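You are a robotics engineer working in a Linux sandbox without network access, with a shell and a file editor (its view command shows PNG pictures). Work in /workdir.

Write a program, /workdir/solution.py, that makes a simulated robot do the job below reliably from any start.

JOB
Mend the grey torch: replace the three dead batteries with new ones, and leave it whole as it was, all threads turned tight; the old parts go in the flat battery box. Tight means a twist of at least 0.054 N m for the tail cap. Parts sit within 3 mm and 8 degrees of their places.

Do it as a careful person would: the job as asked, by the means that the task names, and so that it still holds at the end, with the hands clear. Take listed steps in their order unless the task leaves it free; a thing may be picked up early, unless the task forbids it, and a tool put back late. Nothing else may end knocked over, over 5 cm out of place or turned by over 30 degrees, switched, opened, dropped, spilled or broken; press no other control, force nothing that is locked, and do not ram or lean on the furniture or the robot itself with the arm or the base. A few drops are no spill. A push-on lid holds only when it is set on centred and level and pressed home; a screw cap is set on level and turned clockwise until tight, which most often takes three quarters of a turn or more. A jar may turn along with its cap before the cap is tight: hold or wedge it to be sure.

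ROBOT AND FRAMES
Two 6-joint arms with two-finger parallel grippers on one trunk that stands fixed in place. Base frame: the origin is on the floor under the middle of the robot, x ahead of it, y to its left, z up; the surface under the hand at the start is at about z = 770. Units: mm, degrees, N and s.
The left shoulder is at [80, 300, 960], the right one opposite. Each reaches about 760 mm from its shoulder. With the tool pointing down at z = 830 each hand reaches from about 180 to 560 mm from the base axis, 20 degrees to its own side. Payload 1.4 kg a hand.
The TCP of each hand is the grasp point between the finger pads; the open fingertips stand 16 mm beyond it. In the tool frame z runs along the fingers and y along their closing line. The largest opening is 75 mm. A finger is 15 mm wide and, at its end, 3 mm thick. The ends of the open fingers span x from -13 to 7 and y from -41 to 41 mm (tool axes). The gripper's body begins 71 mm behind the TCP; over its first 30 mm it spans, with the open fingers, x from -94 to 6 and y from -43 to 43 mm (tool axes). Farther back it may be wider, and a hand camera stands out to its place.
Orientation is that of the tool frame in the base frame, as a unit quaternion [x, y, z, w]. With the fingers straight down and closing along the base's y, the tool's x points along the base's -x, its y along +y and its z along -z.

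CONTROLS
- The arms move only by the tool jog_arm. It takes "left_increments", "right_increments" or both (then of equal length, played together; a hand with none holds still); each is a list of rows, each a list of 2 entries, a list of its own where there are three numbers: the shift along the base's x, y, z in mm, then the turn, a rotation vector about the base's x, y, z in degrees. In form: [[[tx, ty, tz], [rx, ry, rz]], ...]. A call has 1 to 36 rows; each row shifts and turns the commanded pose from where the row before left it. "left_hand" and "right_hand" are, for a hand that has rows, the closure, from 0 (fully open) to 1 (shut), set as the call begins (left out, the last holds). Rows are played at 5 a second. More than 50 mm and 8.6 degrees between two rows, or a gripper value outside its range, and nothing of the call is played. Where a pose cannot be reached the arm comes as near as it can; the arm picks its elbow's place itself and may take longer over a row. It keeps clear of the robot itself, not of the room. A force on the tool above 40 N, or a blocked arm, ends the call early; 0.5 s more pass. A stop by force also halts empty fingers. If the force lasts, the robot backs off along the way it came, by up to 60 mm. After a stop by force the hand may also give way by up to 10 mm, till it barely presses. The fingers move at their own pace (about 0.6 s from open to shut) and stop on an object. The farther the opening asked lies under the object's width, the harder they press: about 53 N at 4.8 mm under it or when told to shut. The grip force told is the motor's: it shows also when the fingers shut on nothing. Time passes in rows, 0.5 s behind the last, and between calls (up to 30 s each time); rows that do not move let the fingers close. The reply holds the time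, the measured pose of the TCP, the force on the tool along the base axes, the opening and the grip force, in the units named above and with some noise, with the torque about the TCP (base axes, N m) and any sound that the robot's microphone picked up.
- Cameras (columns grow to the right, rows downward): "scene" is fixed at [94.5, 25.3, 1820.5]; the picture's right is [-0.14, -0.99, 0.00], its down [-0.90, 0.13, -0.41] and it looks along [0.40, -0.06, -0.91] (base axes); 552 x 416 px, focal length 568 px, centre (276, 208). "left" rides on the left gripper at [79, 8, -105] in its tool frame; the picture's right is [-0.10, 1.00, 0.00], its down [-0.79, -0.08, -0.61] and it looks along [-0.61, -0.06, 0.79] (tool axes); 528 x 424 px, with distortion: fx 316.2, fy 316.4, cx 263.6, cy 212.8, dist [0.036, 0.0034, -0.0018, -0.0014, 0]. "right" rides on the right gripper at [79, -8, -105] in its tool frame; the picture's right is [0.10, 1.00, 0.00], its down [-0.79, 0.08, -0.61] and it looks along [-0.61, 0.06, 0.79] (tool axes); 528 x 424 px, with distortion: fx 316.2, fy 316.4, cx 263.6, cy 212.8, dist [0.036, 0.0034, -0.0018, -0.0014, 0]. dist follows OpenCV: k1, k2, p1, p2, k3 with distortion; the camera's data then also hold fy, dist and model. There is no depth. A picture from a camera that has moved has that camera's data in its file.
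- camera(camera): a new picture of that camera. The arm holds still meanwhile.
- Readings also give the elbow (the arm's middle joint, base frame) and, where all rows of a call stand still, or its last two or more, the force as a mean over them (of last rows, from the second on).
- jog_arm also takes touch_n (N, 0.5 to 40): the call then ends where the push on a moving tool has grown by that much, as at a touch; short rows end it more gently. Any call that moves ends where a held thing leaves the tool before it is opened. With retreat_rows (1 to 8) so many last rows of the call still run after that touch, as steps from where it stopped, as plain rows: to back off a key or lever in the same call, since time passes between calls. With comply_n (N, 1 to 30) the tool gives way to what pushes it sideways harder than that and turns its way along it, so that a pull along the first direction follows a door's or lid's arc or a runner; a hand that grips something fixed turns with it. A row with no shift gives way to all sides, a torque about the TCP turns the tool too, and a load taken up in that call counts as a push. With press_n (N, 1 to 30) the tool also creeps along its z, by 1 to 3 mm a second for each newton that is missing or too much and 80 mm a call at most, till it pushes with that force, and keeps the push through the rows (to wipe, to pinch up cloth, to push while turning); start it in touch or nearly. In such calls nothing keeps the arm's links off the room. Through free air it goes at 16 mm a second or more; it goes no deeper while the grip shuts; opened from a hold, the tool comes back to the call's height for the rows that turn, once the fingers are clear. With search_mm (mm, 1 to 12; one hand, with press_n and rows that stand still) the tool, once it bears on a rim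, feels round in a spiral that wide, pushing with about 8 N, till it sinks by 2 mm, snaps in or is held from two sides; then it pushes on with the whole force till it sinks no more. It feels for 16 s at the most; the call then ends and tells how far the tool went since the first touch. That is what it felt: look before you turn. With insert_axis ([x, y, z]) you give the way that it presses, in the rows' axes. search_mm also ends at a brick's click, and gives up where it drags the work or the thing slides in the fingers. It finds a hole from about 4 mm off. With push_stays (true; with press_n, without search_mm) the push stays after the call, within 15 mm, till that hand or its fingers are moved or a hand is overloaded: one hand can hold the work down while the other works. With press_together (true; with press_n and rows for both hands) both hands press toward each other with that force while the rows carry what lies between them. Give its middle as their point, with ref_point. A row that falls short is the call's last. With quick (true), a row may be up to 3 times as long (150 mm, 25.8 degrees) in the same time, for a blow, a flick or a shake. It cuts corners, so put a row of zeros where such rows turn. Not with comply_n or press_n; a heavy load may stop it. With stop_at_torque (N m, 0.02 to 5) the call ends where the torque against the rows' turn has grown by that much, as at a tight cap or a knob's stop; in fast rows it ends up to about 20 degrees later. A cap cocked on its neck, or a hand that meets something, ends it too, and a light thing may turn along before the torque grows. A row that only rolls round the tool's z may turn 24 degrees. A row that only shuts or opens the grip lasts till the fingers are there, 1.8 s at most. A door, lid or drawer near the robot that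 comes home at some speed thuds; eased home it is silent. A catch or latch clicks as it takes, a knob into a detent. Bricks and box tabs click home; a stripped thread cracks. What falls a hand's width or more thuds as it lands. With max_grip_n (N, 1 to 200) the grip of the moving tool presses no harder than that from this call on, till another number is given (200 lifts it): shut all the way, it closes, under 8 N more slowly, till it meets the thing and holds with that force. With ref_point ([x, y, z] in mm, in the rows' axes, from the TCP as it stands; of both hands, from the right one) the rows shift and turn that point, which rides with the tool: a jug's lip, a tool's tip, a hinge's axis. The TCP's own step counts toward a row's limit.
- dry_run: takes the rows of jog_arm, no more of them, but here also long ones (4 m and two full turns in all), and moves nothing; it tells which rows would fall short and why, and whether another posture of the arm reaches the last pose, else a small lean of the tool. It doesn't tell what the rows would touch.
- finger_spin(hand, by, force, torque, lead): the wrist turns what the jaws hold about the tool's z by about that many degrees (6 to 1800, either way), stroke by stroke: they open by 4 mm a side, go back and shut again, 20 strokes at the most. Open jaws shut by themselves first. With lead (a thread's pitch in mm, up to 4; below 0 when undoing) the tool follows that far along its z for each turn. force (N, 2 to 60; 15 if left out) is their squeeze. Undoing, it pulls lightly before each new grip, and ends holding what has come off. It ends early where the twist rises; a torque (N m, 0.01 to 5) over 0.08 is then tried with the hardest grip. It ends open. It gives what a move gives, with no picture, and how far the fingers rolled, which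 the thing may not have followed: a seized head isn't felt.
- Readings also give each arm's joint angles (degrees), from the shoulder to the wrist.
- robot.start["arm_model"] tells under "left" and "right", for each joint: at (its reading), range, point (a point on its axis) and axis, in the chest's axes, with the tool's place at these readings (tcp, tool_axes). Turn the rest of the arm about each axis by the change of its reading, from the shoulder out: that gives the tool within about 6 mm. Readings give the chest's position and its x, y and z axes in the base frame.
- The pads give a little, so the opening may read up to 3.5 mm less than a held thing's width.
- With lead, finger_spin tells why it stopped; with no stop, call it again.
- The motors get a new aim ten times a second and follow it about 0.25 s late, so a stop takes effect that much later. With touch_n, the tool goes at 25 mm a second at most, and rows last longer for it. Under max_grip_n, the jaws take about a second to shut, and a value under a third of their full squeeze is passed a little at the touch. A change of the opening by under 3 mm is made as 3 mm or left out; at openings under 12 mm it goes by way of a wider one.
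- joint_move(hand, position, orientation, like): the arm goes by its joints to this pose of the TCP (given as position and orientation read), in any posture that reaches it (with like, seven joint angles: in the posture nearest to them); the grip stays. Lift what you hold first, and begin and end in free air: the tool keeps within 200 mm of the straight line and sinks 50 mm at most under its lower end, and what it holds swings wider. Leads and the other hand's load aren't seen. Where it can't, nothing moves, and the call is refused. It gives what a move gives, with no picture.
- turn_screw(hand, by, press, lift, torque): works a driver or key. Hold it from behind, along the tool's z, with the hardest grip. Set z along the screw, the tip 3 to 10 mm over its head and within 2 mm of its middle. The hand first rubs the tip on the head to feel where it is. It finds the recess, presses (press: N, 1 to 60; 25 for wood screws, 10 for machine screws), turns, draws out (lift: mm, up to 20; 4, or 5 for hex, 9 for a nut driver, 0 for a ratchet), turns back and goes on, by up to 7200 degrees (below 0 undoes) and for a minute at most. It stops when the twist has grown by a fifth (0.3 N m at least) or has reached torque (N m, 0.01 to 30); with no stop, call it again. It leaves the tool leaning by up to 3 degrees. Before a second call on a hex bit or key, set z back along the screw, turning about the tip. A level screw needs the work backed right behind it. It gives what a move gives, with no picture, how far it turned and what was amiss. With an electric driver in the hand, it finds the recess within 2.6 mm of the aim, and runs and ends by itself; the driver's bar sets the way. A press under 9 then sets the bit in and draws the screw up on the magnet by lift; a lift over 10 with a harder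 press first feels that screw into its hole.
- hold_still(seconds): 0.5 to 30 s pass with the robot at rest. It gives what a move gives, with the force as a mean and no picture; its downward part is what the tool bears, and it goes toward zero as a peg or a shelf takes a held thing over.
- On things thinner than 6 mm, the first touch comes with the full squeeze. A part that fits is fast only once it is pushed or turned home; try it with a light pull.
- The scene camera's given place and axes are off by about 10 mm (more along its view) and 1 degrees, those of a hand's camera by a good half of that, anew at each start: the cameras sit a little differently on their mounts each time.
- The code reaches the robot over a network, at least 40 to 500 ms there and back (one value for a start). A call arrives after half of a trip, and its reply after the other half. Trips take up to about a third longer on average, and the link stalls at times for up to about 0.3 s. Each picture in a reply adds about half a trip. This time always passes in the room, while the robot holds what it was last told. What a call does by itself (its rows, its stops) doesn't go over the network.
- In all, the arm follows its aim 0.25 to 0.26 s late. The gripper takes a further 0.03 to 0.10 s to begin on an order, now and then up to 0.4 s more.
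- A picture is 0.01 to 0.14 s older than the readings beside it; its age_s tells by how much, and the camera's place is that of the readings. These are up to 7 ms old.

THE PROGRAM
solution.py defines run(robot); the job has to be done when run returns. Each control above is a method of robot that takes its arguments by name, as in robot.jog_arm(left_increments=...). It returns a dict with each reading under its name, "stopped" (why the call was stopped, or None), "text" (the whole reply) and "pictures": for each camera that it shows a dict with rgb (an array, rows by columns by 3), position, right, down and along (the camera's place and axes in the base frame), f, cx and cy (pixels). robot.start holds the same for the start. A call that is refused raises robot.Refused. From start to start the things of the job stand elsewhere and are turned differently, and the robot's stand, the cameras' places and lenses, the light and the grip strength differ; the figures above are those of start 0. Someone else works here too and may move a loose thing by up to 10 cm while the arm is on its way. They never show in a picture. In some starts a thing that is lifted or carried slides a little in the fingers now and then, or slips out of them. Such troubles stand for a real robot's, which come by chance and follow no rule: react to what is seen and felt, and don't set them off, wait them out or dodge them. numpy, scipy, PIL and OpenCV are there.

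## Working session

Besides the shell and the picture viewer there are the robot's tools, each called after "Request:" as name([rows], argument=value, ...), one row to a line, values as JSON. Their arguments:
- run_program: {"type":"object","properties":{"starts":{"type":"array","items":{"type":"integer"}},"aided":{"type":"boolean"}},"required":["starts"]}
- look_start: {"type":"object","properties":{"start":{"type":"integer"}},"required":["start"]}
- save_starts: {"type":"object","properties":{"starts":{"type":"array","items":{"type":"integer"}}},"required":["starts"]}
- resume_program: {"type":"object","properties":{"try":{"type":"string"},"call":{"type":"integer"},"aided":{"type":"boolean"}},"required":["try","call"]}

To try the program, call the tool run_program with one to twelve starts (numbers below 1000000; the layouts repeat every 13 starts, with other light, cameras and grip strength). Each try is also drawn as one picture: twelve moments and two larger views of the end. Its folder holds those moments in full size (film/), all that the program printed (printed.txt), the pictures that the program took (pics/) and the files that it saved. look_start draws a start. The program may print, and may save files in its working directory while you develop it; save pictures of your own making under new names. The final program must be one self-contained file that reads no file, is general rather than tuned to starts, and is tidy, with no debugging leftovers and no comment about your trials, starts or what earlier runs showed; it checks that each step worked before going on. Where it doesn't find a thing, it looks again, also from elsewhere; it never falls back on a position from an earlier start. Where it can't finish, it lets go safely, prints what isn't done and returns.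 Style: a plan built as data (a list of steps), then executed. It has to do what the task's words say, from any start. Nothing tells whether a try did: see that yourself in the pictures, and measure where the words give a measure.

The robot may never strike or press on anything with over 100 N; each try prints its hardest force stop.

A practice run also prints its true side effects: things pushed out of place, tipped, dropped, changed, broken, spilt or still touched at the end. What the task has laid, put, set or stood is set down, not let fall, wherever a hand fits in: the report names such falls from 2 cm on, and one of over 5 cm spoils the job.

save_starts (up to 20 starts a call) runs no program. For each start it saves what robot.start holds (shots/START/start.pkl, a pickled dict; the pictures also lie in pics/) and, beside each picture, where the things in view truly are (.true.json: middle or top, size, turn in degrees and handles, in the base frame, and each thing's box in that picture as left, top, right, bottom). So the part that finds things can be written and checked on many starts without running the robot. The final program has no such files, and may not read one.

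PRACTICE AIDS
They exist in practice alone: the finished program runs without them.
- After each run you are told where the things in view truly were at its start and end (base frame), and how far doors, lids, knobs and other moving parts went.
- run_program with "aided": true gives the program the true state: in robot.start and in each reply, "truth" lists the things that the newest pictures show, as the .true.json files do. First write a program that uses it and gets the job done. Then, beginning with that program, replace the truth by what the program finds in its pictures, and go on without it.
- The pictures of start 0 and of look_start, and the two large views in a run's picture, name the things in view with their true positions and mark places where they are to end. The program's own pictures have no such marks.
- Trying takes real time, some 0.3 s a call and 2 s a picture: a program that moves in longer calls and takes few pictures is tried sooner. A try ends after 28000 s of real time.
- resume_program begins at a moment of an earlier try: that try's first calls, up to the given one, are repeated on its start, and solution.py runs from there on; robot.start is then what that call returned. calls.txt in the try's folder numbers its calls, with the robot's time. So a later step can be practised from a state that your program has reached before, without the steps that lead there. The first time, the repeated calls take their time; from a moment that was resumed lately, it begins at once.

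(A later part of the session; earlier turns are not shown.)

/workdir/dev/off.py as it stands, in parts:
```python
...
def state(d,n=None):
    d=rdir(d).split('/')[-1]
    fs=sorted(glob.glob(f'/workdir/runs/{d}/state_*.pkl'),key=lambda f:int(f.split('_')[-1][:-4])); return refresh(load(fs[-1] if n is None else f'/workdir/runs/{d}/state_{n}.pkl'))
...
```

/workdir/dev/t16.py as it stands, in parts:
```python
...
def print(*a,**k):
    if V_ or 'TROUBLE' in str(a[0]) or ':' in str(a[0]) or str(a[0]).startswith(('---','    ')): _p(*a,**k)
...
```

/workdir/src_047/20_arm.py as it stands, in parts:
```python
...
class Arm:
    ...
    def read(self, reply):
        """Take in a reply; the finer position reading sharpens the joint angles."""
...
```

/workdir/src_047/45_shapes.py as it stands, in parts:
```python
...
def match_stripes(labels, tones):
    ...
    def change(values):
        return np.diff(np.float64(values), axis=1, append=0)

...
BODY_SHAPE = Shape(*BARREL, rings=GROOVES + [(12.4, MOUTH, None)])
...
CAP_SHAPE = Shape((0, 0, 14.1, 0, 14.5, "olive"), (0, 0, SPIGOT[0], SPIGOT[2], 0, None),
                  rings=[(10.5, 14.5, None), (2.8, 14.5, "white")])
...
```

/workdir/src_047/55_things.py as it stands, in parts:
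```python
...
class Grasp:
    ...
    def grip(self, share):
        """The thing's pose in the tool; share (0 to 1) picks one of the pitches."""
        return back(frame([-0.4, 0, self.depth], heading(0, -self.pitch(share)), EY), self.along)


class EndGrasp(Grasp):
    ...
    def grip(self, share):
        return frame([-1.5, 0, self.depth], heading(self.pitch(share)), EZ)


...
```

Request:
run_program(starts=[39,40,41,42,43,44,45,46,49,51], aided=true)

```text
start 39: the program ran to its end; ended at 1808 s after 1218 calls; force stops 0; side effects: torch is still touched; torch carrier is still touched; tc cell is still touched; tc cell is still touched; picture: runs/047_start39/film.png
truly, at the start (base frame, mm): torch middle [439.0, -51.0, 822.0], turned -120.0 degrees; new white battery middle [485.0, 164.0, 798.0], turned 160.0 degrees; new white battery middle [493.0, 120.0, 798.0], turned 160.0 degrees; new white battery middle [501.0, 76.0, 798.0], turned 160.0 degrees; tail cap middle [439.0, -51.0, 867.0], turned -120.0 degrees; flat battery box top [659.0, -355.0, 773.0], turned -75.0 degrees; drive gear middle [410.0, -305.0, 792.0], turned -90.0 degrees; storage cell middle [425.0, -253.0, 789.0], turned -90.0 degrees; middle gear middle [410.0, -370.0, 786.0], turned -90.0 degrees; storage cell middle [505.0, -253.0, 789.0], turned -90.0 degrees; small gear middle [515.0, -305.0, 788.0], turned -90.0 degrees; dynamo middle [515.0, -370.0, 791.0], turned -90.0 degrees; upper case middle [405.0, -505.0, 792.0], turned -90.0 degrees; battery stand middle [511.0, 123.0, 781.0], turned -80.0 degrees; assembly board middle [455.0, -505.0, 779.0], turned -90.0 degrees; lower case middle [515.0, -505.0, 796.0], turned -90.0 degrees
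truly, at the end (base frame, mm): battery carrier middle [413.0, -44.0, 914.0], turned -61.0 degrees; torch middle [427.0, -117.0, 857.0], turned 6.0 degrees; new white battery middle [408.0, -42.0, 919.0], turned -150.0 degrees; new white battery middle [415.0, -51.0, 913.0], turned -150.0 degrees; dead battery middle [431.0, 61.0, 775.0], turned 179.0 degrees; dead battery middle [421.0, -15.0, 775.0], turned 180.0 degrees; dead battery middle [419.0, 101.0, 775.0], turned 0.0 degrees; grey torch zoom head middle [424.0, -142.0, 830.0], slid to 0.5 (shut 0.0, open 14.0); storage cell middle [425.0, -253.0, 789.0], turned -90.0 degrees; drive gear middle [410.0, -305.0, 792.0], turned -90.0 degrees; small gear middle [515.0, -305.0, 788.0], turned -90.0 degrees; battery stand middle [511.0, 124.0, 781.0], turned -80.0 degrees; torch leaflet middle [701.0, -39.0, 903.0], turned -86.0 degrees; flat battery box middle [659.0, -355.0, 791.0], turned -75.0 degrees; assembly board middle [455.0, -505.0, 779.0], turned -90.0 degrees; lower case middle [515.0, -505.0, 796.0], turned -90.0 degrees
truly, parts that move: grey torch zoom head slides from 0 (shut) to 14 (open) mm: 0 at the start, 0 to 0.5 on the way, 0.5 at the end; grey torch button slides from 0 (shut) to 2 (open) mm: -0 at the start, -0 to -0 on the way, -0 at the end; grey torch carrier first contact spring slides from 0 (shut) to 3 (open) mm: 1.2 at the start, -0 to 1.9 on the way, 1.5 at the end; grey torch carrier second contact spring slides from 0 (shut) to 3 (open) mm: 1.2 at the start, -0 to 2.1 on the way, 1.5 at the end; grey torch carrier third contact spring slides from 0 (shut) to 3 (open) mm: 1.5 at the start, -0 to 1.9 on the way, 1.2 at the end

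start 40: the program ran to its end; ended at 2201 s after 1179 calls; force stops 0; side effects: torch is still touched; torch/cap is still touched; tc dead is still touched; picture: runs/047_start40/film.png
truly, at the start (base frame, mm): torch middle [342.0, 147.0, 822.0], turned -41.0 degrees; new white battery middle [408.0, 299.0, 798.0], turned 150.0 degrees; new white battery middle [409.0, 254.0, 798.0], turned 150.0 degrees; new white battery middle [410.0, 209.0, 798.0], turned 150.0 degrees; tail cap middle [342.0, 147.0, 867.0], turned -41.0 degrees; flat battery box top [557.0, -197.0, 773.0], turned -70.0 degrees; lower case middle [415.0, -355.0, 796.0], turned -90.0 degrees; battery stand middle [427.0, 254.0, 781.0], turned -89.0 degrees; assembly board middle [355.0, -355.0, 779.0], turned -90.0 degrees; dynamo middle [415.0, -220.0, 791.0], turned -90.0 degrees; upper case middle [305.0, -355.0, 792.0], turned -90.0 degrees; middle gear middle [310.0, -220.0, 786.0], turned -90.0 degrees; grey torch button middle [342.0, 147.0, 875.0], slid to -0.0 (shut 0.0, open 2.0); untested alkaline battery middle [539.0, -317.0, 779.0], turned 157.0 degrees; test battery box middle [542.0, -330.0, 791.0], turned -95.0 degrees; small gear middle [415.0, -155.0, 788.0], turned -90.0 degrees
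truly, at the end (base frame, mm): torch middle [354.0, 261.0, 830.0], turned 64.0 degrees; tail cap middle [318.0, 281.0, 848.0], turned -65.0 degrees; dead battery middle [544.0, -171.0, 800.0], turned -142.0 degrees; dead battery middle [439.0, 91.0, 775.0], turned -180.0 degrees; dead battery middle [359.0, 59.0, 775.0], turned 0.0 degrees; flat battery box top [557.0, -197.0, 773.0], turned -69.0 degrees; grey torch button middle [312.0, 285.0, 851.0], slid to -0.0 (shut 0.0, open 2.0); flat alkaline battery middle [557.0, -197.0, 800.0], turned -119.0 degrees; flat alkaline battery middle [557.0, -197.0, 789.0], turned 83.0 degrees; flat battery box middle [557.0, -197.0, 791.0], turned -69.0 degrees; flat zinc carbon battery middle [557.0, -197.0, 779.0], turned -100.0 degrees; grey torch zoom head middle [383.0, 244.0, 815.0], slid to 0.4 (shut 0.0, open 14.0); small gear middle [415.0, -155.0, 788.0], turned -90.0 degrees; dynamo middle [415.0, -220.0, 791.0], turned -90.0 degrees; battery stand middle [429.0, 254.0, 781.0], turned -89.0 degrees; test battery box middle [542.0, -330.0, 791.0], turned -95.0 degrees
truly, parts that move: grey torch button slides from 0 (shut) to 2 (open) mm: -0 at the start, -0 to -0 on the way, -0 at the end; grey torch zoom head slides from 0 (shut) to 14 (open) mm: 0 at the start, 0 to 0.4 on the way, 0.4 at the end; grey torch carrier third contact spring slides from 0 (shut) to 3 (open) mm: 1.1 at the start, -0 to 2 on the way, 1.2 at the end; grey torch carrier first contact spring slides from 0 (shut) to 3 (open) mm: 1.2 at the start, -0 to 2.2 on the way, 1.5 at the end; grey torch carrier second contact spring slides from 0 (shut) to 3 (open) mm: 1.4 at the start, -0 to 1.9 on the way, 1.2 at the end
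tr(self.robot, name)(**options)
  File "solution.py", line 2428, in f
    if s.t>LIMIT[0]: raise SystemError('time limit')
                     ^^^^^^^^^^^^^^^^^^^^^^^^^^^^^^^
SystemError: time limit

start 41: the program ran to its end; ended at 1422 s after 929 calls; force stops 0; side effects: torch is still touched; torch/cap is still touched; picture: runs/047_start41/film.png
truly, at the start (base frame, mm): torch middle [351.0, 87.0, 822.0], turned -59.0 degrees; new white battery middle [325.0, 300.0, 798.0], turned 153.0 degrees; new white battery middle [328.0, 255.0, 798.0], turned 153.0 degrees; new white battery middle [330.0, 210.0, 798.0], turned 153.0 degrees; tail cap middle [351.0, 87.0, 867.0], turned -59.0 degrees; lower case middle [365.0, -355.0, 796.0], turned -90.0 degrees; battery stand middle [346.0, 256.0, 781.0], turned -87.0 degrees; dynamo middle [365.0, -220.0, 791.0], turned -90.0 degrees; untested alkaline battery middle [489.0, -317.0, 779.0], turned 157.0 degrees; test battery box middle [492.0, -330.0, 791.0], turned -95.0 degrees; untested alkaline battery middle [500.0, -295.0, 779.0], turned -3.0 degrees; untested alkaline battery middle [492.0, -356.0, 779.0], turned 17.0 degrees; assembly board middle [305.0, -355.0, 779.0], turned -90.0 degrees; upper case middle [255.0, -355.0, 792.0], turned -90.0 degrees; small gear middle [365.0, -155.0, 788.0], turned -90.0 degrees; flat battery box middle [498.0, -178.0, 791.0], turned -59.0 degrees
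truly, at the end (base frame, mm): battery carrier middle [368.0, 46.0, 861.0], turned 103.0 degrees; torch middle [371.0, 59.0, 851.0], turned -41.0 degrees; new white battery middle [368.0, 52.0, 865.0], turned 74.0 degrees; new white battery middle [362.0, 43.0, 858.0], turned -107.0 degrees; tail cap middle [292.0, 406.0, 819.0], turned -130.0 degrees; dead battery middle [282.0, 136.0, 775.0], turned -4.0 degrees; dead battery middle [360.0, -17.0, 775.0], turned 175.0 degrees; dead battery middle [371.0, 126.0, 775.0], turned 180.0 degrees; flat battery box top [500.0, -173.0, 773.0], turned -60.0 degrees; grey torch button middle [292.0, 406.0, 826.0], slid to -0.0 (shut 0.0, open 2.0); grey torch carrier first contact spring middle [361.0, 35.0, 880.0], slid to 1.3 (shut 0.0, open 3.0); grey torch zoom head middle [380.0, 86.0, 829.0], slid to 0.2 (shut 0.0, open 14.0); battery stand middle [346.0, 256.0, 781.0], turned -86.0 degrees; storage cell middle [355.0, -103.0, 789.0], turned -90.0 degrees; torch leaflet middle [554.0, 122.0, 903.0], turned -89.0 degrees; storage cell middle [275.0, -103.0, 789.0], turned -90.0 degrees
truly, parts that move: grey torch button slides from 0 (shut) to 2 (open) mm: -0 at the start, -0 to -0 on the way, -0 at the end; grey torch zoom head slides from 0 (shut) to 14 (open) mm: 0 at the start, 0 to 0.2 on the way, 0.2 at the end; test key slides from 0 (shut) to 2 (open) mm: -0 at the start, -0 to -0 on the way, -0 at the end; tester contact spring slides from 0 (shut) to 3 (open) mm: -0 at the start, -0 to -0 on the way, -0 at the end; grey torch carrier third contact spring slides from 0 (shut) to 3 (open) mm: 1.2 at the start, -0 to 2 on the way, 1.6 at the end; grey torch carrier first contact spring slides from 0 (shut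) to 3 (open) mm: 1.7 at the start, -0 to 2.1 on the way, 1.3 at the end; grey torch carrier second contact spring slides from 0 (shut) to 3 (open) mm: 1.5 at the start, -0 to 2.2 on the way, 1.8 at the end

start 42: the program ran to its end; ended at 1603 s after 917 calls; force stops 0; side effects: torch is still touched; torch/cap is still touched; picture: runs/047_start42/film.png
truly, at the start (base frame, mm): torch middle [316.0, 228.0, 822.0], turned -39.0 degrees; new white battery middle [387.0, 355.0, 798.0], turned 149.0 degrees; new white battery middle [386.0, 310.0, 798.0], turned 149.0 degrees; new white battery middle [386.0, 265.0, 798.0], turned 149.0 degrees; tail cap middle [316.0, 228.0, 867.0], turned -39.0 degrees; lower case middle [415.0, -305.0, 796.0], turned -90.0 degrees; battery stand middle [404.0, 310.0, 781.0], turned -91.0 degrees; grey torch button middle [316.0, 228.0, 875.0], slid to -0.0 (shut 0.0, open 2.0); assembly board middle [355.0, -305.0, 779.0], turned -90.0 degrees; upper case middle [305.0, -305.0, 792.0], turned -90.0 degrees; grey torch zoom head middle [316.0, 228.0, 786.0], slid to 0.0 (shut 0.0, open 14.0); dynamo middle [415.0, -170.0, 791.0], turned -90.0 degrees; lamp board middle [415.0, -440.0, 794.0], turned -90.0 degrees; test battery box middle [542.0, -280.0, 791.0], turned -95.0 degrees; untested alkaline battery middle [542.0, -306.0, 779.0], turned 17.0 degrees; untested alkaline battery middle [539.0, -267.0, 779.0], turned 157.0 degrees
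truly, at the end (base frame, mm): battery carrier middle [351.0, 21.0, 888.0], turned -28.0 degrees; torch middle [345.0, 30.0, 876.0], turned -76.0 degrees; new white battery middle [353.0, 25.0, 892.0], turned -56.0 degrees; new white battery middle [345.0, 19.0, 887.0], turned 124.0 degrees; tail cap middle [340.0, 420.0, 820.0], turned -169.0 degrees; dead battery middle [368.0, 183.0, 775.0], turned 179.0 degrees; grey torch button middle [340.0, 420.0, 827.0], slid to -0.0 (shut 0.0, open 2.0); grey torch carrier third contact spring middle [352.0, 6.0, 905.0], slid to 1.2 (shut 0.0, open 3.0); grey torch zoom head middle [332.0, 49.0, 848.0], slid to 0.2 (shut 0.0, open 14.0); storage cell middle [325.0, -53.0, 789.0], turned -90.0 degrees; battery stand middle [402.0, 312.0, 781.0], turned -92.0 degrees; storage cell middle [405.0, -53.0, 789.0], turned -90.0 degrees; drive gear middle [310.0, -105.0, 792.0], turned -90.0 degrees; small gear middle [415.0, -105.0, 788.0], turned -90.0 degrees; middle gear middle [310.0, -170.0, 786.0], turned -90.0 degrees; dynamo middle [415.0, -170.0, 791.0], turned -90.0 degrees
truly, parts that move: grey torch button slides from 0 (shut) to 2 (open) mm: -0 at the start, -0 to -0 on the way, -0 at the end; grey torch zoom head slides from 0 (shut) to 14 (open) mm: 0 at the start, 0 to 0.2 on the way, 0.2 at the end; grey torch carrier third contact spring slides from 0 (shut) to 3 (open) mm: 1.2 at the start, -0 to 2.2 on the way, 1.2 at the end; grey torch carrier first contact spring slides from 0 (shut) to 3 (open) mm: 1.2 at the start, -0 to 2.1 on the way, 1.2 at the end; grey torch carrier second contact spring slides from 0 (shut) to 3 (open) mm: 1.2 at the start, -0 to 1.9 on the way, 1.2 at the end

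start 43: the program ran to its end; ended at 2166 s after 1262 calls; force stops 0; side effects: none; picture: runs/047_start43/film.png
truly, at the start (base frame, mm): torch middle [440.0, -116.0, 822.0], turned -138.0 degrees; new white battery middle [399.0, 213.0, 798.0], turned 160.0 degrees; new white battery middle [407.0, 169.0, 798.0], turned 160.0 degrees; new white battery middle [415.0, 125.0, 798.0], turned 160.0 degrees; tail cap middle [440.0, -116.0, 867.0], turned -138.0 degrees; dynamo middle [415.0, -320.0, 791.0], turned -90.0 degrees; small gear middle [415.0, -255.0, 788.0], turned -90.0 degrees; storage cell middle [405.0, -203.0, 789.0], turned -90.0 degrees; middle gear middle [310.0, -320.0, 786.0], turned -90.0 degrees; drive gear middle [310.0, -255.0, 792.0], turned -90.0 degrees; storage cell middle [325.0, -203.0, 789.0], turned -90.0 degrees; flat alkaline battery middle [533.0, -304.0, 800.0], turned -126.0 degrees; flat alkaline battery middle [533.0, -304.0, 789.0], turned 77.0 degrees; battery stand middle [425.0, 172.0, 781.0], turned -80.0 degrees; flat battery box middle [533.0, -304.0, 791.0], turned -76.0 degrees; flat zinc carbon battery middle [533.0, -304.0, 779.0], turned -106.0 degrees
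truly, at the end (base frame, mm): torch middle [444.0, -114.0, 823.0], turned -160.0 degrees; tail cap middle [444.0, -114.0, 868.0], turned 20.0 degrees; dead battery middle [520.0, -273.0, 779.0], turned -149.0 degrees; dead battery middle [533.0, -339.0, 779.0], turned -160.0 degrees; dead battery middle [559.0, -316.0, 779.0], turned 103.0 degrees; flat battery box top [530.0, -304.0, 773.0], turned -74.0 degrees; middle gear middle [310.0, -320.0, 786.0], turned -90.0 degrees; drive gear middle [310.0, -255.0, 792.0], turned -90.0 degrees; dynamo middle [415.0, -320.0, 791.0], turned -90.0 degrees; upper case middle [305.0, -455.0, 792.0], turned -90.0 degrees; storage cell middle [325.0, -203.0, 789.0], turned -90.0 degrees; small gear middle [415.0, -255.0, 788.0], turned -90.0 degrees; storage cell middle [405.0, -203.0, 789.0], turned -90.0 degrees; assembly board middle [355.0, -455.0, 779.0], turned -90.0 degrees; lower case middle [415.0, -455.0, 796.0], turned -90.0 degrees; battery stand middle [428.0, 171.0, 781.0], turned -80.0 degrees
truly, parts that move: grey torch button slides from 0 (shut) to 2 (open) mm: -0 at the start, -0 to -0 on the way, -0 at the end; grey torch zoom head slides from 0 (shut) to 14 (open) mm: 0 at the start, 0 to 0.6 on the way, 0.6 at the end; grey torch carrier first contact spring slides from 0 (shut) to 3 (open) mm: 1.2 at the start, -0 to 2.1 on the way, 1.4 at the end; grey torch carrier second contact spring slides from 0 (shut) to 3 (open) mm: 1.5 at the start, -0 to 2.2 on the way, 1.2 at the end; grey torch carrier third contact spring slides from 0 (shut) to 3 (open) mm: 1.5 at the start, -0 to 2.2 on the way, 1.2 at the end

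start 44: the program ran to its end; ended at 1594 s after 1049 calls; force stops 0; side effects: torch is still touched; picture: runs/047_start44/film.png
truly, at the start (base frame, mm): torch middle [366.0, 173.0, 822.0], turned -62.0 degrees; new white battery middle [423.0, 131.0, 798.0], turned 154.0 degrees; new white battery middle [426.0, 86.0, 798.0], turned 154.0 degrees; new white battery middle [429.0, 41.0, 798.0], turned 154.0 degrees; tail cap middle [366.0, 173.0, 867.0], turned -62.0 degrees; flat battery box top [597.0, -340.0, 773.0], turned -89.0 degrees; drive gear middle [360.0, -305.0, 792.0], turned -90.0 degrees; storage cell middle [375.0, -253.0, 789.0], turned -90.0 degrees; storage cell middle [455.0, -253.0, 789.0], turned -90.0 degrees; small gear middle [465.0, -305.0, 788.0], turned -90.0 degrees; middle gear middle [360.0, -370.0, 786.0], turned -90.0 degrees; grey torch button middle [366.0, 173.0, 875.0], slid to -0.0 (shut 0.0, open 2.0); dynamo middle [465.0, -370.0, 791.0], turned -90.0 degrees; grey torch zoom head middle [366.0, 173.0, 786.0], slid to 0.0 (shut 0.0, open 14.0); flat alkaline battery middle [598.0, -340.0, 800.0], turned -139.0 degrees; upper case middle [355.0, -505.0, 792.0], turned -90.0 degrees
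truly, at the end (base frame, mm): battery carrier middle [413.0, -6.0, 782.0], turned 24.0 degrees; torch middle [443.0, -75.0, 870.0], turned -146.0 degrees; new white battery middle [408.0, -10.0, 779.0], turned -66.0 degrees; new white battery middle [414.0, -8.0, 788.0], turned -66.0 degrees; tail cap middle [425.0, -39.0, 894.0], turned -164.0 degrees; dead battery middle [380.0, 207.0, 775.0], turned 18.0 degrees; dead battery middle [392.0, -93.0, 775.0], turned 14.0 degrees; dead battery middle [378.0, -143.0, 775.0], turned 4.0 degrees; flat battery box top [597.0, -340.0, 773.0], turned -89.0 degrees; grey torch button middle [422.0, -33.0, 898.0], slid to -0.0 (shut 0.0, open 2.0); grey torch zoom head middle [457.0, -103.0, 851.0], slid to 0.2 (shut 0.0, open 14.0); grey torch carrier first contact spring middle [405.0, 14.0, 789.0], slid to 1.2 (shut 0.0, open 3.0); battery stand middle [444.0, 87.0, 781.0], turned -84.0 degrees; storage cell middle [375.0, -253.0, 789.0], turned -90.0 degrees; torch leaflet middle [658.0, -37.0, 903.0], turned -89.0 degrees; drive gear middle [360.0, -305.0, 792.0], turned -90.0 degrees
truly, parts that move: grey torch button slides from 0 (shut) to 2 (open) mm: -0 at the start, -0 to -0 on the way, -0 at the end; grey torch zoom head slides from 0 (shut) to 14 (open) mm: 0 at the start, 0 to 0.2 on the way, 0.2 at the end; grey torch carrier first contact spring slides from 0 (shut) to 3 (open) mm: 1.2 at the start, -0 to 2.1 on the way, 1.2 at the end; grey torch carrier second contact spring slides from 0 (shut) to 3 (open) mm: 1.5 at the start, -0 to 1.9 on the way, 1.5 at the end; grey torch carrier third contact spring slides from 0 (shut) to 3 (open) mm: 1.5 at the start, -0 to 2.1 on the way, 1.2 at the end

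start 45: the program ran to its end; ended at 1847 s after 1149 calls; force stops 0; side effects: none; picture: runs/047_start45/film.png
truly, at the start (base frame, mm): torch middle [454.0, -13.0, 822.0], turned -92.0 degrees; new white battery middle [399.0, 288.0, 798.0], turned 151.0 degrees; new white battery middle [400.0, 243.0, 798.0], turned 151.0 degrees; new white battery middle [401.0, 198.0, 798.0], turned 151.0 degrees; tail cap middle [454.0, -13.0, 867.0], turned -92.0 degrees; lower case middle [415.0, -355.0, 796.0], turned -90.0 degrees; battery stand middle [418.0, 243.0, 781.0], turned -89.0 degrees; assembly board middle [355.0, -355.0, 779.0], turned -90.0 degrees; dynamo middle [415.0, -220.0, 791.0], turned -90.0 degrees; upper case middle [305.0, -355.0, 792.0], turned -90.0 degrees; middle gear middle [310.0, -220.0, 786.0], turned -90.0 degrees; untested alkaline battery middle [539.0, -317.0, 779.0], turned 157.0 degrees; test battery box middle [542.0, -330.0, 791.0], turned -95.0 degrees; small gear middle [415.0, -155.0, 788.0], turned -90.0 degrees; untested alkaline battery middle [550.0, -295.0, 779.0], turned -3.0 degrees; untested alkaline battery middle [542.0, -356.0, 779.0], turned 17.0 degrees
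truly, at the end (base frame, mm): torch middle [456.0, -11.0, 822.0], turned 134.0 degrees; tail cap middle [456.0, -11.0, 867.0], turned -30.0 degrees; dead battery middle [574.0, -152.0, 779.0], turned 5.0 degrees; dead battery middle [591.0, -206.0, 779.0], turned 79.0 degrees; upper case middle [305.0, -355.0, 792.0], turned -90.0 degrees; assembly board middle [355.0, -355.0, 779.0], turned -90.0 degrees; middle gear middle [310.0, -220.0, 786.0], turned -90.0 degrees; lower case middle [415.0, -355.0, 796.0], turned -90.0 degrees; dynamo middle [415.0, -220.0, 791.0], turned -90.0 degrees; battery stand middle [418.0, 242.0, 781.0], turned -89.0 degrees; drive gear middle [310.0, -155.0, 792.0], turned -90.0 degrees; lamp board middle [415.0, -490.0, 794.0], turned -90.0 degrees; small gear middle [415.0, -155.0, 788.0], turned -90.0 degrees; winding crank middle [305.0, -522.0, 790.0], turned -90.0 degrees; storage cell middle [325.0, -103.0, 789.0], turned -90.0 degrees; storage cell middle [405.0, -103.0, 789.0], turned -90.0 degrees
truly, parts that move: grey torch button slides from 0 (shut) to 2 (open) mm: -0 at the start, -0 to -0 on the way, -0 at the end; grey torch zoom head slides from 0 (shut) to 14 (open) mm: 0 at the start, 0 to 0.3 on the way, 0.3 at the end; grey torch carrier first contact spring slides from 0 (shut) to 3 (open) mm: 1.2 at the start, -0 to 2.2 on the way, 1.2 at the end; grey torch carrier third contact spring slides from 0 (shut) to 3 (open) mm: 1.2 at the start, -0 to 2.3 on the way, 1.2 at the end; grey torch carrier second contact spring slides from 0 (shut) to 3 (open) mm: 1.5 at the start, -0 to 2.2 on the way, 1.2 at the end; test key slides from 0 (shut) to 2 (open) mm: -0 at the start, -0 to -0 on the way, -0 at the end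; tester contact spring slides from 0 (shut) to 3 (open) mm: -0 at the start, -0 to -0 on the way, -0 at the end

start 46: the program ran to its end; ended at 1946 s after 1239 calls; force stops 0; side effects: none; picture: runs/047_start46/film.png
truly, at the start (base frame, mm): torch middle [357.0, 90.0, 822.0], turned -37.0 degrees; new white battery middle [373.0, 336.0, 798.0], turned 141.0 degrees; new white battery middle [366.0, 291.0, 798.0], turned 141.0 degrees; new white battery middle [360.0, 247.0, 798.0], turned 141.0 degrees; tail cap middle [357.0, 90.0, 867.0], turned -37.0 degrees; lower case middle [365.0, -305.0, 796.0], turned -90.0 degrees; battery stand middle [384.0, 289.0, 781.0], turned -98.0 degrees; test battery box middle [492.0, -280.0, 791.0], turned -95.0 degrees; assembly board middle [305.0, -305.0, 779.0], turned -90.0 degrees; untested alkaline battery middle [492.0, -306.0, 779.0], turned 17.0 degrees; untested alkaline battery middle [489.0, -267.0, 779.0], turned 157.0 degrees; untested alkaline battery middle [500.0, -245.0, 779.0], turned -3.0 degrees; dynamo middle [365.0, -170.0, 791.0], turned -90.0 degrees; lamp board middle [365.0, -440.0, 794.0], turned -90.0 degrees; rechargeable battery box middle [525.0, -416.0, 791.0], turned -104.0 degrees; torch leaflet middle [573.0, 182.0, 903.0], turned -92.0 degrees
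truly, at the end (base frame, mm): torch middle [357.0, 91.0, 822.0], turned 137.0 degrees; tail cap middle [357.0, 91.0, 867.0], turned -29.0 degrees; dead battery middle [506.0, -77.0, 779.0], turned 32.0 degrees; upper case middle [255.0, -305.0, 792.0], turned -90.0 degrees; assembly board middle [305.0, -305.0, 779.0], turned -90.0 degrees; lower case middle [365.0, -305.0, 796.0], turned -90.0 degrees; battery stand middle [384.0, 288.0, 781.0], turned -97.0 degrees; lamp board middle [365.0, -440.0, 794.0], turned -90.0 degrees; middle gear middle [260.0, -170.0, 786.0], turned -90.0 degrees; winding crank middle [255.0, -472.0, 790.0], turned -90.0 degrees; dynamo middle [365.0, -170.0, 791.0], turned -90.0 degrees; grey torch button middle [357.0, 91.0, 875.0], slid to -0.0 (shut 0.0, open 2.0); front lens middle [365.0, -500.0, 794.0], turned -90.0 degrees; test battery box middle [492.0, -280.0, 791.0], turned -95.0 degrees; untested alkaline battery middle [492.0, -306.0, 779.0], turned 17.0 degrees; untested alkaline battery middle [489.0, -267.0, 779.0], turned 157.0 degrees
truly, parts that move: grey torch button slides from 0 (shut) to 2 (open) mm: -0 at the start, -0 to -0 on the way, -0 at the end; grey torch zoom head slides from 0 (shut) to 14 (open) mm: 0 at the start, 0 to 0.3 on the way, 0.3 at the end; grey torch carrier first contact spring slides from 0 (shut) to 3 (open) mm: 1.2 at the start, -0 to 2.3 on the way, 1.2 at the end; grey torch carrier second contact spring slides from 0 (shut) to 3 (open) mm: 1.5 at the start, -0 to 2.1 on the way, 1.5 at the end; grey torch carrier third contact spring slides from 0 (shut) to 3 (open) mm: 1.2 at the start, -0 to 2 on the way, 1.2 at the end; test key slides from 0 (shut) to 2 (open) mm: -0 at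 the start, -0 to -0 on the way, -0 at the end; tester contact spring slides from 0 (shut) to 3 (open) mm: -0 at the start, -0 to -0 on the way, -0 at the end

start 49: the program ran to its end; ended at 1556 s after 942 calls; force stops 0; side effects: none; picture: runs/047_start49/film.png
truly, at the start (base frame, mm): torch middle [355.0, 210.0, 822.0], turned -110.0 degrees; new white battery middle [420.0, 257.0, 798.0], turned 177.0 degrees; new white battery middle [440.0, 217.0, 798.0], turned 177.0 degrees; new white battery middle [461.0, 177.0, 798.0], turned 177.0 degrees; tail cap middle [355.0, 210.0, 867.0], turned -110.0 degrees; flat battery box top [586.0, -192.0, 773.0], turned -81.0 degrees; grey torch button middle [355.0, 210.0, 875.0], slid to -0.0 (shut 0.0, open 2.0); upper case middle [355.0, -355.0, 792.0], turned -90.0 degrees; assembly board middle [405.0, -355.0, 779.0], turned -90.0 degrees; lower case middle [465.0, -355.0, 796.0], turned -90.0 degrees; middle gear middle [360.0, -220.0, 786.0], turned -90.0 degrees; grey torch zoom head middle [355.0, 210.0, 786.0], slid to 0.0 (shut 0.0, open 14.0); battery stand middle [457.0, 225.0, 781.0], turned -63.0 degrees; dynamo middle [465.0, -220.0, 791.0], turned -90.0 degrees; drive gear middle [360.0, -155.0, 792.0], turned -90.0 degrees; small gear middle [465.0, -155.0, 788.0], turned -90.0 degrees
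truly, at the end (base frame, mm): battery carrier middle [367.0, 136.0, 782.0], turned -90.0 degrees; torch middle [397.0, -20.0, 786.0], turned 90.0 degrees; new white battery middle [419.0, 258.0, 798.0], turned 170.0 degrees; new white battery middle [366.0, 142.0, 782.0], turned 180.0 degrees; dead battery middle [366.0, 132.0, 787.0], turned 180.0 degrees; dead battery middle [413.0, 120.0, 775.0], turned 2.0 degrees; dead battery middle [436.0, 46.0, 775.0], turned 179.0 degrees; flat battery box top [586.0, -192.0, 773.0], turned -81.0 degrees; grey torch carrier first contact spring middle [389.0, 131.0, 788.0], slid to 1.2 (shut 0.0, open 3.0); grey torch carrier third contact spring middle [389.0, 143.0, 782.0], slid to 1.2 (shut 0.0, open 3.0); battery stand middle [456.0, 226.0, 781.0], turned -63.0 degrees; upper case middle [355.0, -355.0, 792.0], turned -90.0 degrees; grey torch zoom head middle [433.0, -21.0, 786.0], slid to 0.1 (shut 0.0, open 14.0); middle gear middle [360.0, -220.0, 786.0], turned -90.0 degrees; assembly board middle [405.0, -355.0, 779.0], turned -90.0 degrees; lower case middle [465.0, -355.0, 796.0], turned -90.0 degrees
truly, parts that move: grey torch button slides from 0 (shut) to 2 (open) mm: -0 at the start, -0 to -0 on the way, -0 at the end; grey torch zoom head slides from 0 (shut) to 14 (open) mm: 0 at the start, 0 to 0.1 on the way, 0.1 at the end; grey torch carrier second contact spring slides from 0 (shut) to 3 (open) mm: 1.2 at the start, -0 to 2.3 on the way, 1.2 at the end; grey torch carrier third contact spring slides from 0 (shut) to 3 (open) mm: 1.2 at the start, -0 to 1.7 on the way, 1.2 at the end; grey torch carrier first contact spring slides from 0 (shut) to 3 (open) mm: 1.5 at the start, 1.2 to 1.5 on the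 way, 1.2 at the end

start 51: the program ran to its end; ended at 1251 s after 878 calls; force stops 0; side effects: torch carrier is still touched; picture: runs/047_start51/film.png
truly, at the start (base frame, mm): torch middle [395.0, -94.0, 822.0], turned -40.0 degrees; new white battery middle [349.0, 178.0, 798.0], turned 145.0 degrees; new white battery middle [346.0, 133.0, 798.0], turned 145.0 degrees; new white battery middle [342.0, 88.0, 798.0], turned 145.0 degrees; tail cap middle [395.0, -94.0, 867.0], turned -40.0 degrees; flat battery box top [514.0, -301.0, 773.0], turned -74.0 degrees; dynamo middle [365.0, -320.0, 791.0], turned -90.0 degrees; small gear middle [365.0, -255.0, 788.0], turned -90.0 degrees; storage cell middle [355.0, -203.0, 789.0], turned -90.0 degrees; flat alkaline battery middle [515.0, -302.0, 800.0], turned -124.0 degrees; flat alkaline battery middle [514.0, -301.0, 789.0], turned 79.0 degrees; flat battery box middle [514.0, -301.0, 791.0], turned -74.0 degrees; flat zinc carbon battery middle [514.0, -301.0, 779.0], turned -105.0 degrees; middle gear middle [260.0, -320.0, 786.0], turned -90.0 degrees; drive gear middle [260.0, -255.0, 792.0], turned -90.0 degrees; untested alkaline battery middle [500.0, -395.0, 779.0], turned -3.0 degrees
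truly, at the end (base frame, mm): battery carrier middle [346.0, -3.0, 1003.0], turned -69.0 degrees; torch middle [301.0, -128.0, 786.0], turned -92.0 degrees; new white battery middle [351.0, 185.0, 798.0], turned 135.0 degrees; new white battery middle [305.0, -13.0, 775.0], turned -155.0 degrees; new white battery middle [348.0, 2.0, 999.0], turned 17.0 degrees; tail cap middle [395.0, 420.0, 779.0], turned 45.0 degrees; dead battery middle [349.0, -9.0, 1003.0], turned 17.0 degrees; dead battery middle [296.0, 239.0, 775.0], turned -125.0 degrees; dead battery middle [359.0, 5.0, 775.0], turned -180.0 degrees; flat battery box top [514.0, -301.0, 773.0], turned -74.0 degrees; grey torch carrier first contact spring middle [330.0, -16.0, 991.0], slid to 1.2 (shut 0.0, open 3.0); grey torch carrier second contact spring middle [359.0, 4.0, 1019.0], slid to -0.0 (shut 0.0, open 3.0); battery stand middle [363.0, 139.0, 781.0], turned -97.0 degrees; torch leaflet middle [539.0, 3.0, 903.0], turned -88.0 degrees; grey torch zoom head middle [337.0, -129.0, 786.0], slid to 0.1 (shut 0.0, open 14.0); storage cell middle [355.0, -203.0, 789.0], turned -90.0 degrees
truly, parts that move: grey torch button slides from 0 (shut) to 2 (open) mm: -0 at the start, -0 to -0 on the way, -0 at the end; grey torch zoom head slides from 0 (shut) to 14 (open) mm: 0 at the start, 0 to 0.1 on the way, 0.1 at the end; grey torch carrier third contact spring slides from 0 (shut) to 3 (open) mm: 1.1 at the start, -0 to 2.3 on the way, 1.5 at the end; grey torch carrier first contact spring slides from 0 (shut) to 3 (open) mm: 1.2 at the start, 1.2 to 1.5 on the way, 1.2 at the end; grey torch carrier second contact spring slides from 0 (shut) to 3 (open) mm: 1.2 at the start, -0 to 1.5 on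 the way, -0 at the end
```

```bash
cd /workdir; for s in 39 40 41 42 43 44 45 46 49 51; do echo == $s; grep -A1 -E "^[a-zA-Z][a-z0-9 ]*: |FAILED" runs/047_start$s/log.txt | grep -v "^--" | sed "s/TROUBLE//; s/'//g; s/carry_out, //" | paste - - | sed 's/\t/ /; s/  */ /g' | cut -c1-210; done
```

```text
== 39
put the carrier back: the carrier does not go into the torch 991 [insert_carrier]
put the carrier back: the carrier does not go into the torch 1038 [insert_carrier]
put the carrier back: the carrier does not go into the torch 1083 [insert_carrier]
put the carrier back: the carrier does not go into the torch 1123 [insert_carrier]
put the carrier back: the carrier does not go into the torch 1170 [insert_carrier]
put the carrier back: the carrier does not go into the torch 1218 [insert_carrier]
FAILED put the carrier back == mark 1218 t=1808 end 05:05 312 MB
== 40
put the carrier back: the carrier does not go into the torch 891 [insert_carrier]
 if not carry_out(j,*st): print(FAILED,st[0]); return ~~~~~~~~~^^^^^^^
== 41
pull out dead cell 2: stopped in row 4 (left hand): the held thing left the tool; the commanded pose is now the measured one 483 [pull_cell, comes_free, press, play]
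lay dead cell 3 aside: stopped in row 2 (left hand): the held thing left the tool; the commanded pose is now the measured one 703 [put_down, set_down, settle, play]
screw the tail cap tight: there is no room or reach to turn the cap 919 [screw_cap, start_thread, present_tail, meet, choose]
screw the tail cap tight: there is no room or reach to turn the cap 921 [screw_cap, start_thread, present_tail, meet, choose]
screw the tail cap tight: the right hand fell short 923 [recover, back_off, follow]
screw the tail cap tight: there is no room or reach to turn the cap 925 [screw_cap, start_thread, present_tail, meet, choose]
screw the tail cap tight: the right hand fell short 927 [recover, back_off, follow]
screw the tail cap tight: there is no room or reach to turn the cap 929 [screw_cap, start_thread, present_tail, meet, choose]
FAILED screw the tail cap tight == mark 929 t=1422 end 04:51 286 MB
== 42
take the torch: stopped in row 8 (left hand): the held thing left the tool; the commanded pose is now the measured one 95 [take_torch, hold, hand_over, meet, travel, follow, play]
pull out dead cell 2: the left hand got no proper hold of the dead cell 490 [pull_cell, grip]
screw the tail cap tight: there is no room or reach to turn the cap 912 [screw_cap, start_thread, present_tail, meet, choose]
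screw the tail cap tight: there is no room or reach to turn the cap 913 [screw_cap, start_thread, present_tail, meet, choose]
screw the tail cap tight: there is no room or reach to turn the cap 914 [screw_cap, start_thread, present_tail, meet, choose]
screw the tail cap tight: there is no room or reach to turn the cap 915 [screw_cap, start_thread, present_tail, meet, choose]
screw the tail cap tight: there is no room or reach to turn the cap 916 [screw_cap, start_thread, present_tail, meet, choose]
screw the tail cap tight: there is no room or reach to turn the cap 917 [screw_cap, start_thread, present_tail, meet, choose]
FAILED screw the tail cap tight == mark 917 t=1603 end 04:55 320 MB
== 43
take out the carrier: the left hand finds no free way 205 [take_out_carrier, close_in, travel]
screw the tail cap tight: there is no room or reach to turn the cap 1027 [screw_cap, turn_tight, strokes, present_tail, meet, choose]
== 44
pull out dead cell 1: stopped in row 5 (left hand): the held thing left the tool; the commanded pose is now the measured one 327 [pull_cell, comes_free, press, play]
put the carrier back: the carrier does not go into the torch 921 [insert_carrier]
screw the tail cap tight: there is no room or reach to turn the cap 969 [screw_cap, start_thread, present_tail, meet, choose]
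screw the tail cap tight: there is no room or reach to turn the cap 1041 [screw_cap, turn_tight, strokes, present_tail, meet, choose]
screw the tail cap tight: there is no room or reach to turn the cap 1043 [screw_cap, turn_tight, strokes, present_tail, meet, choose]
screw the tail cap tight: there is no room or reach to turn the cap 1045 [screw_cap, turn_tight, strokes, present_tail, meet, choose]
screw the tail cap tight: there is no room or reach to turn the cap 1047 [screw_cap, turn_tight, strokes, present_tail, meet, choose]
screw the tail cap tight: there is no room or reach to turn the cap 1049 [screw_cap, turn_tight, strokes, present_tail, meet, choose]
FAILED screw the tail cap tight == mark 1049 t=1594 end 04:54 256 MB
== 45
== 46
put the carrier back: the torch is not where it should be 859 [insert_carrier, hold, pick, close_in, measure]
put the carrier back: there is no room or reach to pick up the torch 894 [insert_carrier, hold, pick, choose]
== 49
put in new cell 2: stopped in row 7 (left hand): the held thing left the tool; the commanded pose is now the measured one 666 [put_in_cell, seat_cell, withdraw, go, follow, play]
put in new cell 2: there is no room or reach to pick up the new cell 695 [put_in_cell, seat_cell, hold, pick, choose]
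put in new cell 2: there is no room or reach to pick up the carrier 725 [put_in_cell, seat_cell, present_slot, hold, pick, choose]
put in new cell 2: there is no room or reach to pick up the new cell 830 [put_in_cell, seat_cell, hold, pick, choose]
put in new cell 2: there is no room or reach to pick up the new cell 935 [put_in_cell, seat_cell, hold, pick, choose]
put in new cell 2: the carrier is not where it should be 942 [put_in_cell, seat_cell, present_slot, hold, bring_near, pick, close_in, measure]
FAILED put in new cell 2 == mark 942 t=1556 end 04:51 326 MB
== 51
take the torch: stopped in row 8 (left hand): the held thing left the tool; the commanded pose is now the measured one 100 [take_torch, pick, go, follow, play]
put in new cell 2: the left hand got no proper hold of the new cell 662 [put_in_cell, seat_cell, hold, pick, grip]
put in new cell 2: the left hand got no proper hold of the new cell 696 [put_in_cell, seat_cell, hold, pick, grip]
put in new cell 2: the new cell is not where it should be 702 [put_in_cell, seat_cell, hold, pick, close_in, measure]
put in new cell 2: the new cell is not where it should be 873 [put_in_cell]
put in new cell 2: there is no room or reach to make way 876 [recover, find, find, scan, look_at, make_way, choose]
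put in new cell 2: there is no room or reach to make way 878 [recover, find, find, scan, look_at, make_way, choose]
FAILED put in new cell 2 == mark 878 t=1251 end 04:41 267 MB
```

```bash
cd /workdir
grep -h "choose turn the cap" runs/047_start*/log.txt | cut -c1-120; grep -m1 -A12 "choose turn the cap" runs/047_start42/log.txt | sed 's/array//g; s/np.float64//g' | cut -c1-200;  grep -m1 -A12 "choose turn the cap" runs/047_start41/log.txt | sed 's/array//g; s/np.float64//g' | cut -c1-200
```

```text
  choose turn the cap [420.22  76.05 850.   122.73  35.22 -17.54  18.24   0.86] 2.57
  choose turn the cap [342.92  -1.81 850.27 111.63  46.58   5.93  50.61   0.47] 2.42
  choose turn the cap [432.52  18.37 850.   125.48  35.12 -25.82   9.23   0.21] 2.96
  choose turn the cap [440.    82.31 850.   150.22  35.73 -57.58  30.92   0.23] 2.3
  choose turn the cap [345.54  -9.39 850.   118.65  49.32  -0.85  43.78   0.56] 2.93
  choose turn the cap [325.94  52.47 850.45 119.01  58.17   5.69   1.06   0.47] 103.15
  choose turn the cap [308.06 118.81 850.39 128.83  52.42   4.01  -0.62   0.37] 103.07
  choose turn the cap [386.2   -5.54 850.   153.34  38.31 -28.6  -23.54   0.76] 103.1
  choose turn the cap [333.05  58.47 850.   132.94  56.51 -17.11 -22.31   0.14] 103.19
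  choose turn the cap [331.1   30.39 865.56 104.36  47.11  14.4   58.8    0.26] 3.56
  choose turn the cap [356.03  44.34 850.29 140.37  58.95 -10.83 -15.87   0.53] 102.82
  choose turn the cap [359.79  62.91 851.9   96.92  55.18  26.67  69.6    0.84] 102.9
  choose turn the cap [342.01  98.36 850.   128.21  60.12  -3.33   1.33   0.24] 102.85
  choose turn the cap [416.11  39.05 850.   143.96  52.21 -23.88  11.38   0.68] 102.85
  choose turn the cap [376.78  59.57 850.21 109.12  47.71  13.79  18.54   0.07] 102.83
  choose turn the cap [399.87  41.81 850.1  129.46  49.21  -3.71  31.12   0.38] 102.84
  choose turn the cap [370.96 -74.1  864.96  69.15  36.45  34.64  70.4    0.45] 2.53
  choose turn the cap [358.6  -32.69 853.2  104.58  56.31  14.27   9.64   0.77] 4.46
  choose turn the cap [324.64 -15.94 850.83 132.5   51.98  -3.39  -7.77   1.  ] 102.24
  choose turn the cap [ 382.73 -113.98  891.11  126.35   39.88  -59.03   30.66    0.17] 4.66
  choose turn the cap [390.14 -58.91 850.   139.27  46.01 -30.3  -34.46   0.23] 2.38
  choose turn the cap [399.64 -81.91 850.02 101.74  42.79   9.17  53.55   0.32] 102.3
  choose turn the cap [438.3  -72.98 867.42 113.59  30.35 -38.18  49.33   0.  ] 4.86
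  choose turn the cap [436.57 -57.89 850.69 133.74  33.3  -52.78  -6.97   0.13] 102.89
  choose turn the cap [434.   -60.49 851.21 124.63  42.84 -38.04  -3.82   0.18] 102.87
  choose turn the cap [388.67 -66.63 851.4  112.77  39.55 -17.35 -11.48   0.98] 102.86
  choose turn the cap [427.05 -74.29 853.37 119.56  37.78 -31.57   2.9    0.53] 102.91
  choose turn the cap [422.14 -73.05 851.34 115.32  41.31 -27.9    6.58   0.68] 102.9
  choose turn the cap [352.67  21.99 850.04 131.24  49.8   -9.45  -4.93   0.4 ] 2.37
  choose turn the cap [410.99   4.85 851.41 167.94  37.75 -38.55 -43.72   0.1 ] 3.69
  choose turn the cap [419.96 104.13 861.22 155.38  34.59 -34.09 -30.27   0.24] 3.58
  choose turn the cap [301.35  65.31 877.43 123.13  58.47   0.2   35.73   0.86] 2.89
  choose turn the cap [308.49  67.11 866.03 139.47  56.32  -8.64  -5.19   0.98] 3.19
  choose turn the cap [294.14  40.64 858.51 123.69  58.14  -0.05   3.82   0.82] 2.22
  choose turn the cap [383.25 -19.23 850.   123.66  47.72  -4.9   39.49   0.65] 2.31
  choose turn the cap [313.73 -64.7  859.05 108.59  59.     4.74  48.96   0.85] 2.35
  choose turn the cap [331.1   30.39 865.56 104.36  47.11  14.4   58.8    0.26] 3.56
  measure 129 r torch [-0.1 -0.5 -0.3 -1.  -0.4  0.1] 0.7
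  measure 132 l torch [-0.2  0.2  2.9 -2.1 -0.2 -0.4] 0.42
  measure 134 l torch [ 0.2  0.2 -0.5  0.3 -0.1  0.2] 0.54
  grip 139 tail cap 28.2
  pull 141 5 1.6 28.2
  pull 142 9 3.6 28.2
  measure 146 l torch [ 0.1  0.2  0.6 -0.   0.  -0. ] 0.63
  grip 151 tail cap 28.2
  pull 153 5 1.4 28.2
  pull 154 9 3.2 28.2
  measure 158 l torch [-0.5  0.   0.  -0.1 -0.2  0.1] 0.52
  grip 164 tail cap 28.2
  choose turn the cap [345.54  -9.39 850.   118.65  49.32  -0.85  43.78   0.56] 2.93
  measure 129 r torch [ 0.2 -1.4 -1.4  0.3  0.2 -0. ] 0.56
  measure 132 l torch [-0.2  0.1  1.5 -1.3 -0.2 -0.4] 0.47
  measure 134 l torch [ 0.8  0.2 -1.1  0.7 -0.2  0.5] 0.6
  grip 138 tail cap 28.2
  pull 140 5 1.8 28.2
  pull 141 9 3.4 28.2
  measure 145 l torch [ 1.3 -0.  -1.3 -0.  -1.   0.7] 0.61
  grip 147 tail cap 28.2
  pull 149 5 1.4 28.2
  pull 150 9 3.1 28.2
  measure 154 l torch [-0.5  0.  -0.5  0.3  0.2  0.1] 0.62
  grip 159 tail cap 27.9
```

```bash
cd /workdir && for s in 42 44; do grep -m1 -A9 "choose turn the cap.* 10[0-9]\.[0-9]*$" runs/047_start$s/log.txt | sed 's/array//g; s/np.float64//g; s/  */ /g' | cut -c1-200; done; cat > dev/t75.py <<'E'
exec(open('/workdir/dev/off.py').read())
for s in 41,42,44,45,46:
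    j=state(f'047_start{s}') if s<45 else None
    if j: print(s,j.right.width,j.left.width,j.torch.grip[:3,3],j.torch.grip[:3,2],j.cap.grip[:3,3],j.cap.grip[:3,2])
print(CAP_SHAPE.balls,BODY_SHAPE.balls)
E
python3 dev/t75.py
```

```text
 choose turn the cap [356.03 44.34 850.29 140.37 58.95 -10.83 -15.87 0.53] 102.82
 cost [0.83] [356. 44.3 850.3 140.4 58.9 -10.8 -15.9 0.5]
 [('right', ([29., 57., 75., 61., 34., 68.]), (29.0)), ('left', ([ 43., 3., 123., 23., 92., -13.]), (52.0))] room [-1.5]
 [('right', ([29., 57., 75., 61., 34., 68.]), (29.0)), ('left', ([ 50., -3., 135., 18., 96., -87.]), (36.0))] room [2.7]
 [('right', ([29., 57., 75., 61., 34., 68.]), (29.0)), ('left', ([ 48., 1., 127., 21., 94., -49.]), (48.0))] room [2.7]
 [('right', ([29., 57., 75., 61., 34., 68.]), (29.0)), ('left', ([ 37., 2., 124., 23., 89., 22.]), (51.0))] room [-1.2]
 [('right', ([29., 57., 75., 61., 34., 68.]), (29.0)), ('left', ([ 33., -0., 129., 20., 87., 58.]), (46.0))] room [2.7]
 [('right', ([29., 57., 75., 61., 34., 68.]), (29.0)), ('left', ([ 43., -7., 121., 35., 92., -13.]), (54.0))] room [2.7]
 [('right', ([29., 57., 75., 61., 34., 68.]), (29.0)), ('left', ([ 32., -10., 127., 33., 86., 58.]), (49.0))] room [2.7]
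 [('right', ([24., 58., 67., 74., 36., 61.]), (16.0))] room [23.1]
 choose turn the cap [399.64 -81.91 850.02 101.74 42.79 9.17 53.55 0.32] 102.3
 cost [0.83] [399.6 -81.9 850. 101.7 42.8 9.2 53.5 0.3]
 [('right', ([13., 42., 93., 56., 49., 83.]), (31.0)), ('left', ([ 34., 25., 105., 11., 60., 20.]), (56.0))] room [10.2]
 [('right', ([13., 42., 93., 56., 49., 83.]), (31.0)), ('left', ([ 41., 18., 113., 7., 64., -54.]), (61.0))] room [1.]
 [('right', ([13., 42., 93., 56., 49., 83.]), (31.0)), ('left', ([ 38., 22., 107., 11., 62., -16.]), (59.0))] room [0.7]
 [('right', ([13., 42., 93., 56., 49., 83.]), (31.0)), ('left', ([ 32., 26., 109., 8., 58., 58.]), (54.0))] room [26.7]
 [('right', ([13., 42., 93., 56., 49., 83.]), (31.0)), ('left', ([ 31., 25., 117., 2., 57., 97.]), (20.0))] room [26.7]
 [('right', ([13., 42., 93., 56., 49., 83.]), (31.0)), ('left', ([ 30., 17., 108., 19., 57., 16.]), (54.0))] room [26.7]
 [('right', ([13., 42., 93., 56., 49., 83.]), (31.0)), ('left', ([ 26., 16., 119., 12., 54., 92.]), (25.0))] room [26.7]
 [('right', ([ 9., 41., 87., 67., 50., 78.]), (22.0))] room [68.9]
41 27.9 27.9 [-6.79  0.14  5.09] [ 1.   -0.   -0.06] [-0.51 -0.   19.65] [-0. -0. -1.]
42 28.2 28.2 [-5.63  0.16  6.2 ] [ 1.    0.   -0.05] [-0.24  0.   19.37] [-0. -0. -1.]
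44 27.9 71.7 [-7.33  0.08  5.83] [ 0.99 -0.   -0.11] [-0.63 -0.52 17.81] [ 0.04 -0.   -1.  ]
[[ 0.    0.    5.35 14.1 ]
 [ 0.    0.    5.35 14.1 ]
 [ 0.    0.    5.35 14.1 ]
 [ 0.    0.    5.35 14.1 ]] [[  0.    0.  -42.8  16. ]
 [  0.    0.  -19.6  16. ]
 [  0.    0.    3.6  16. ]
 [  0.    0.   26.8  16. ]]
```

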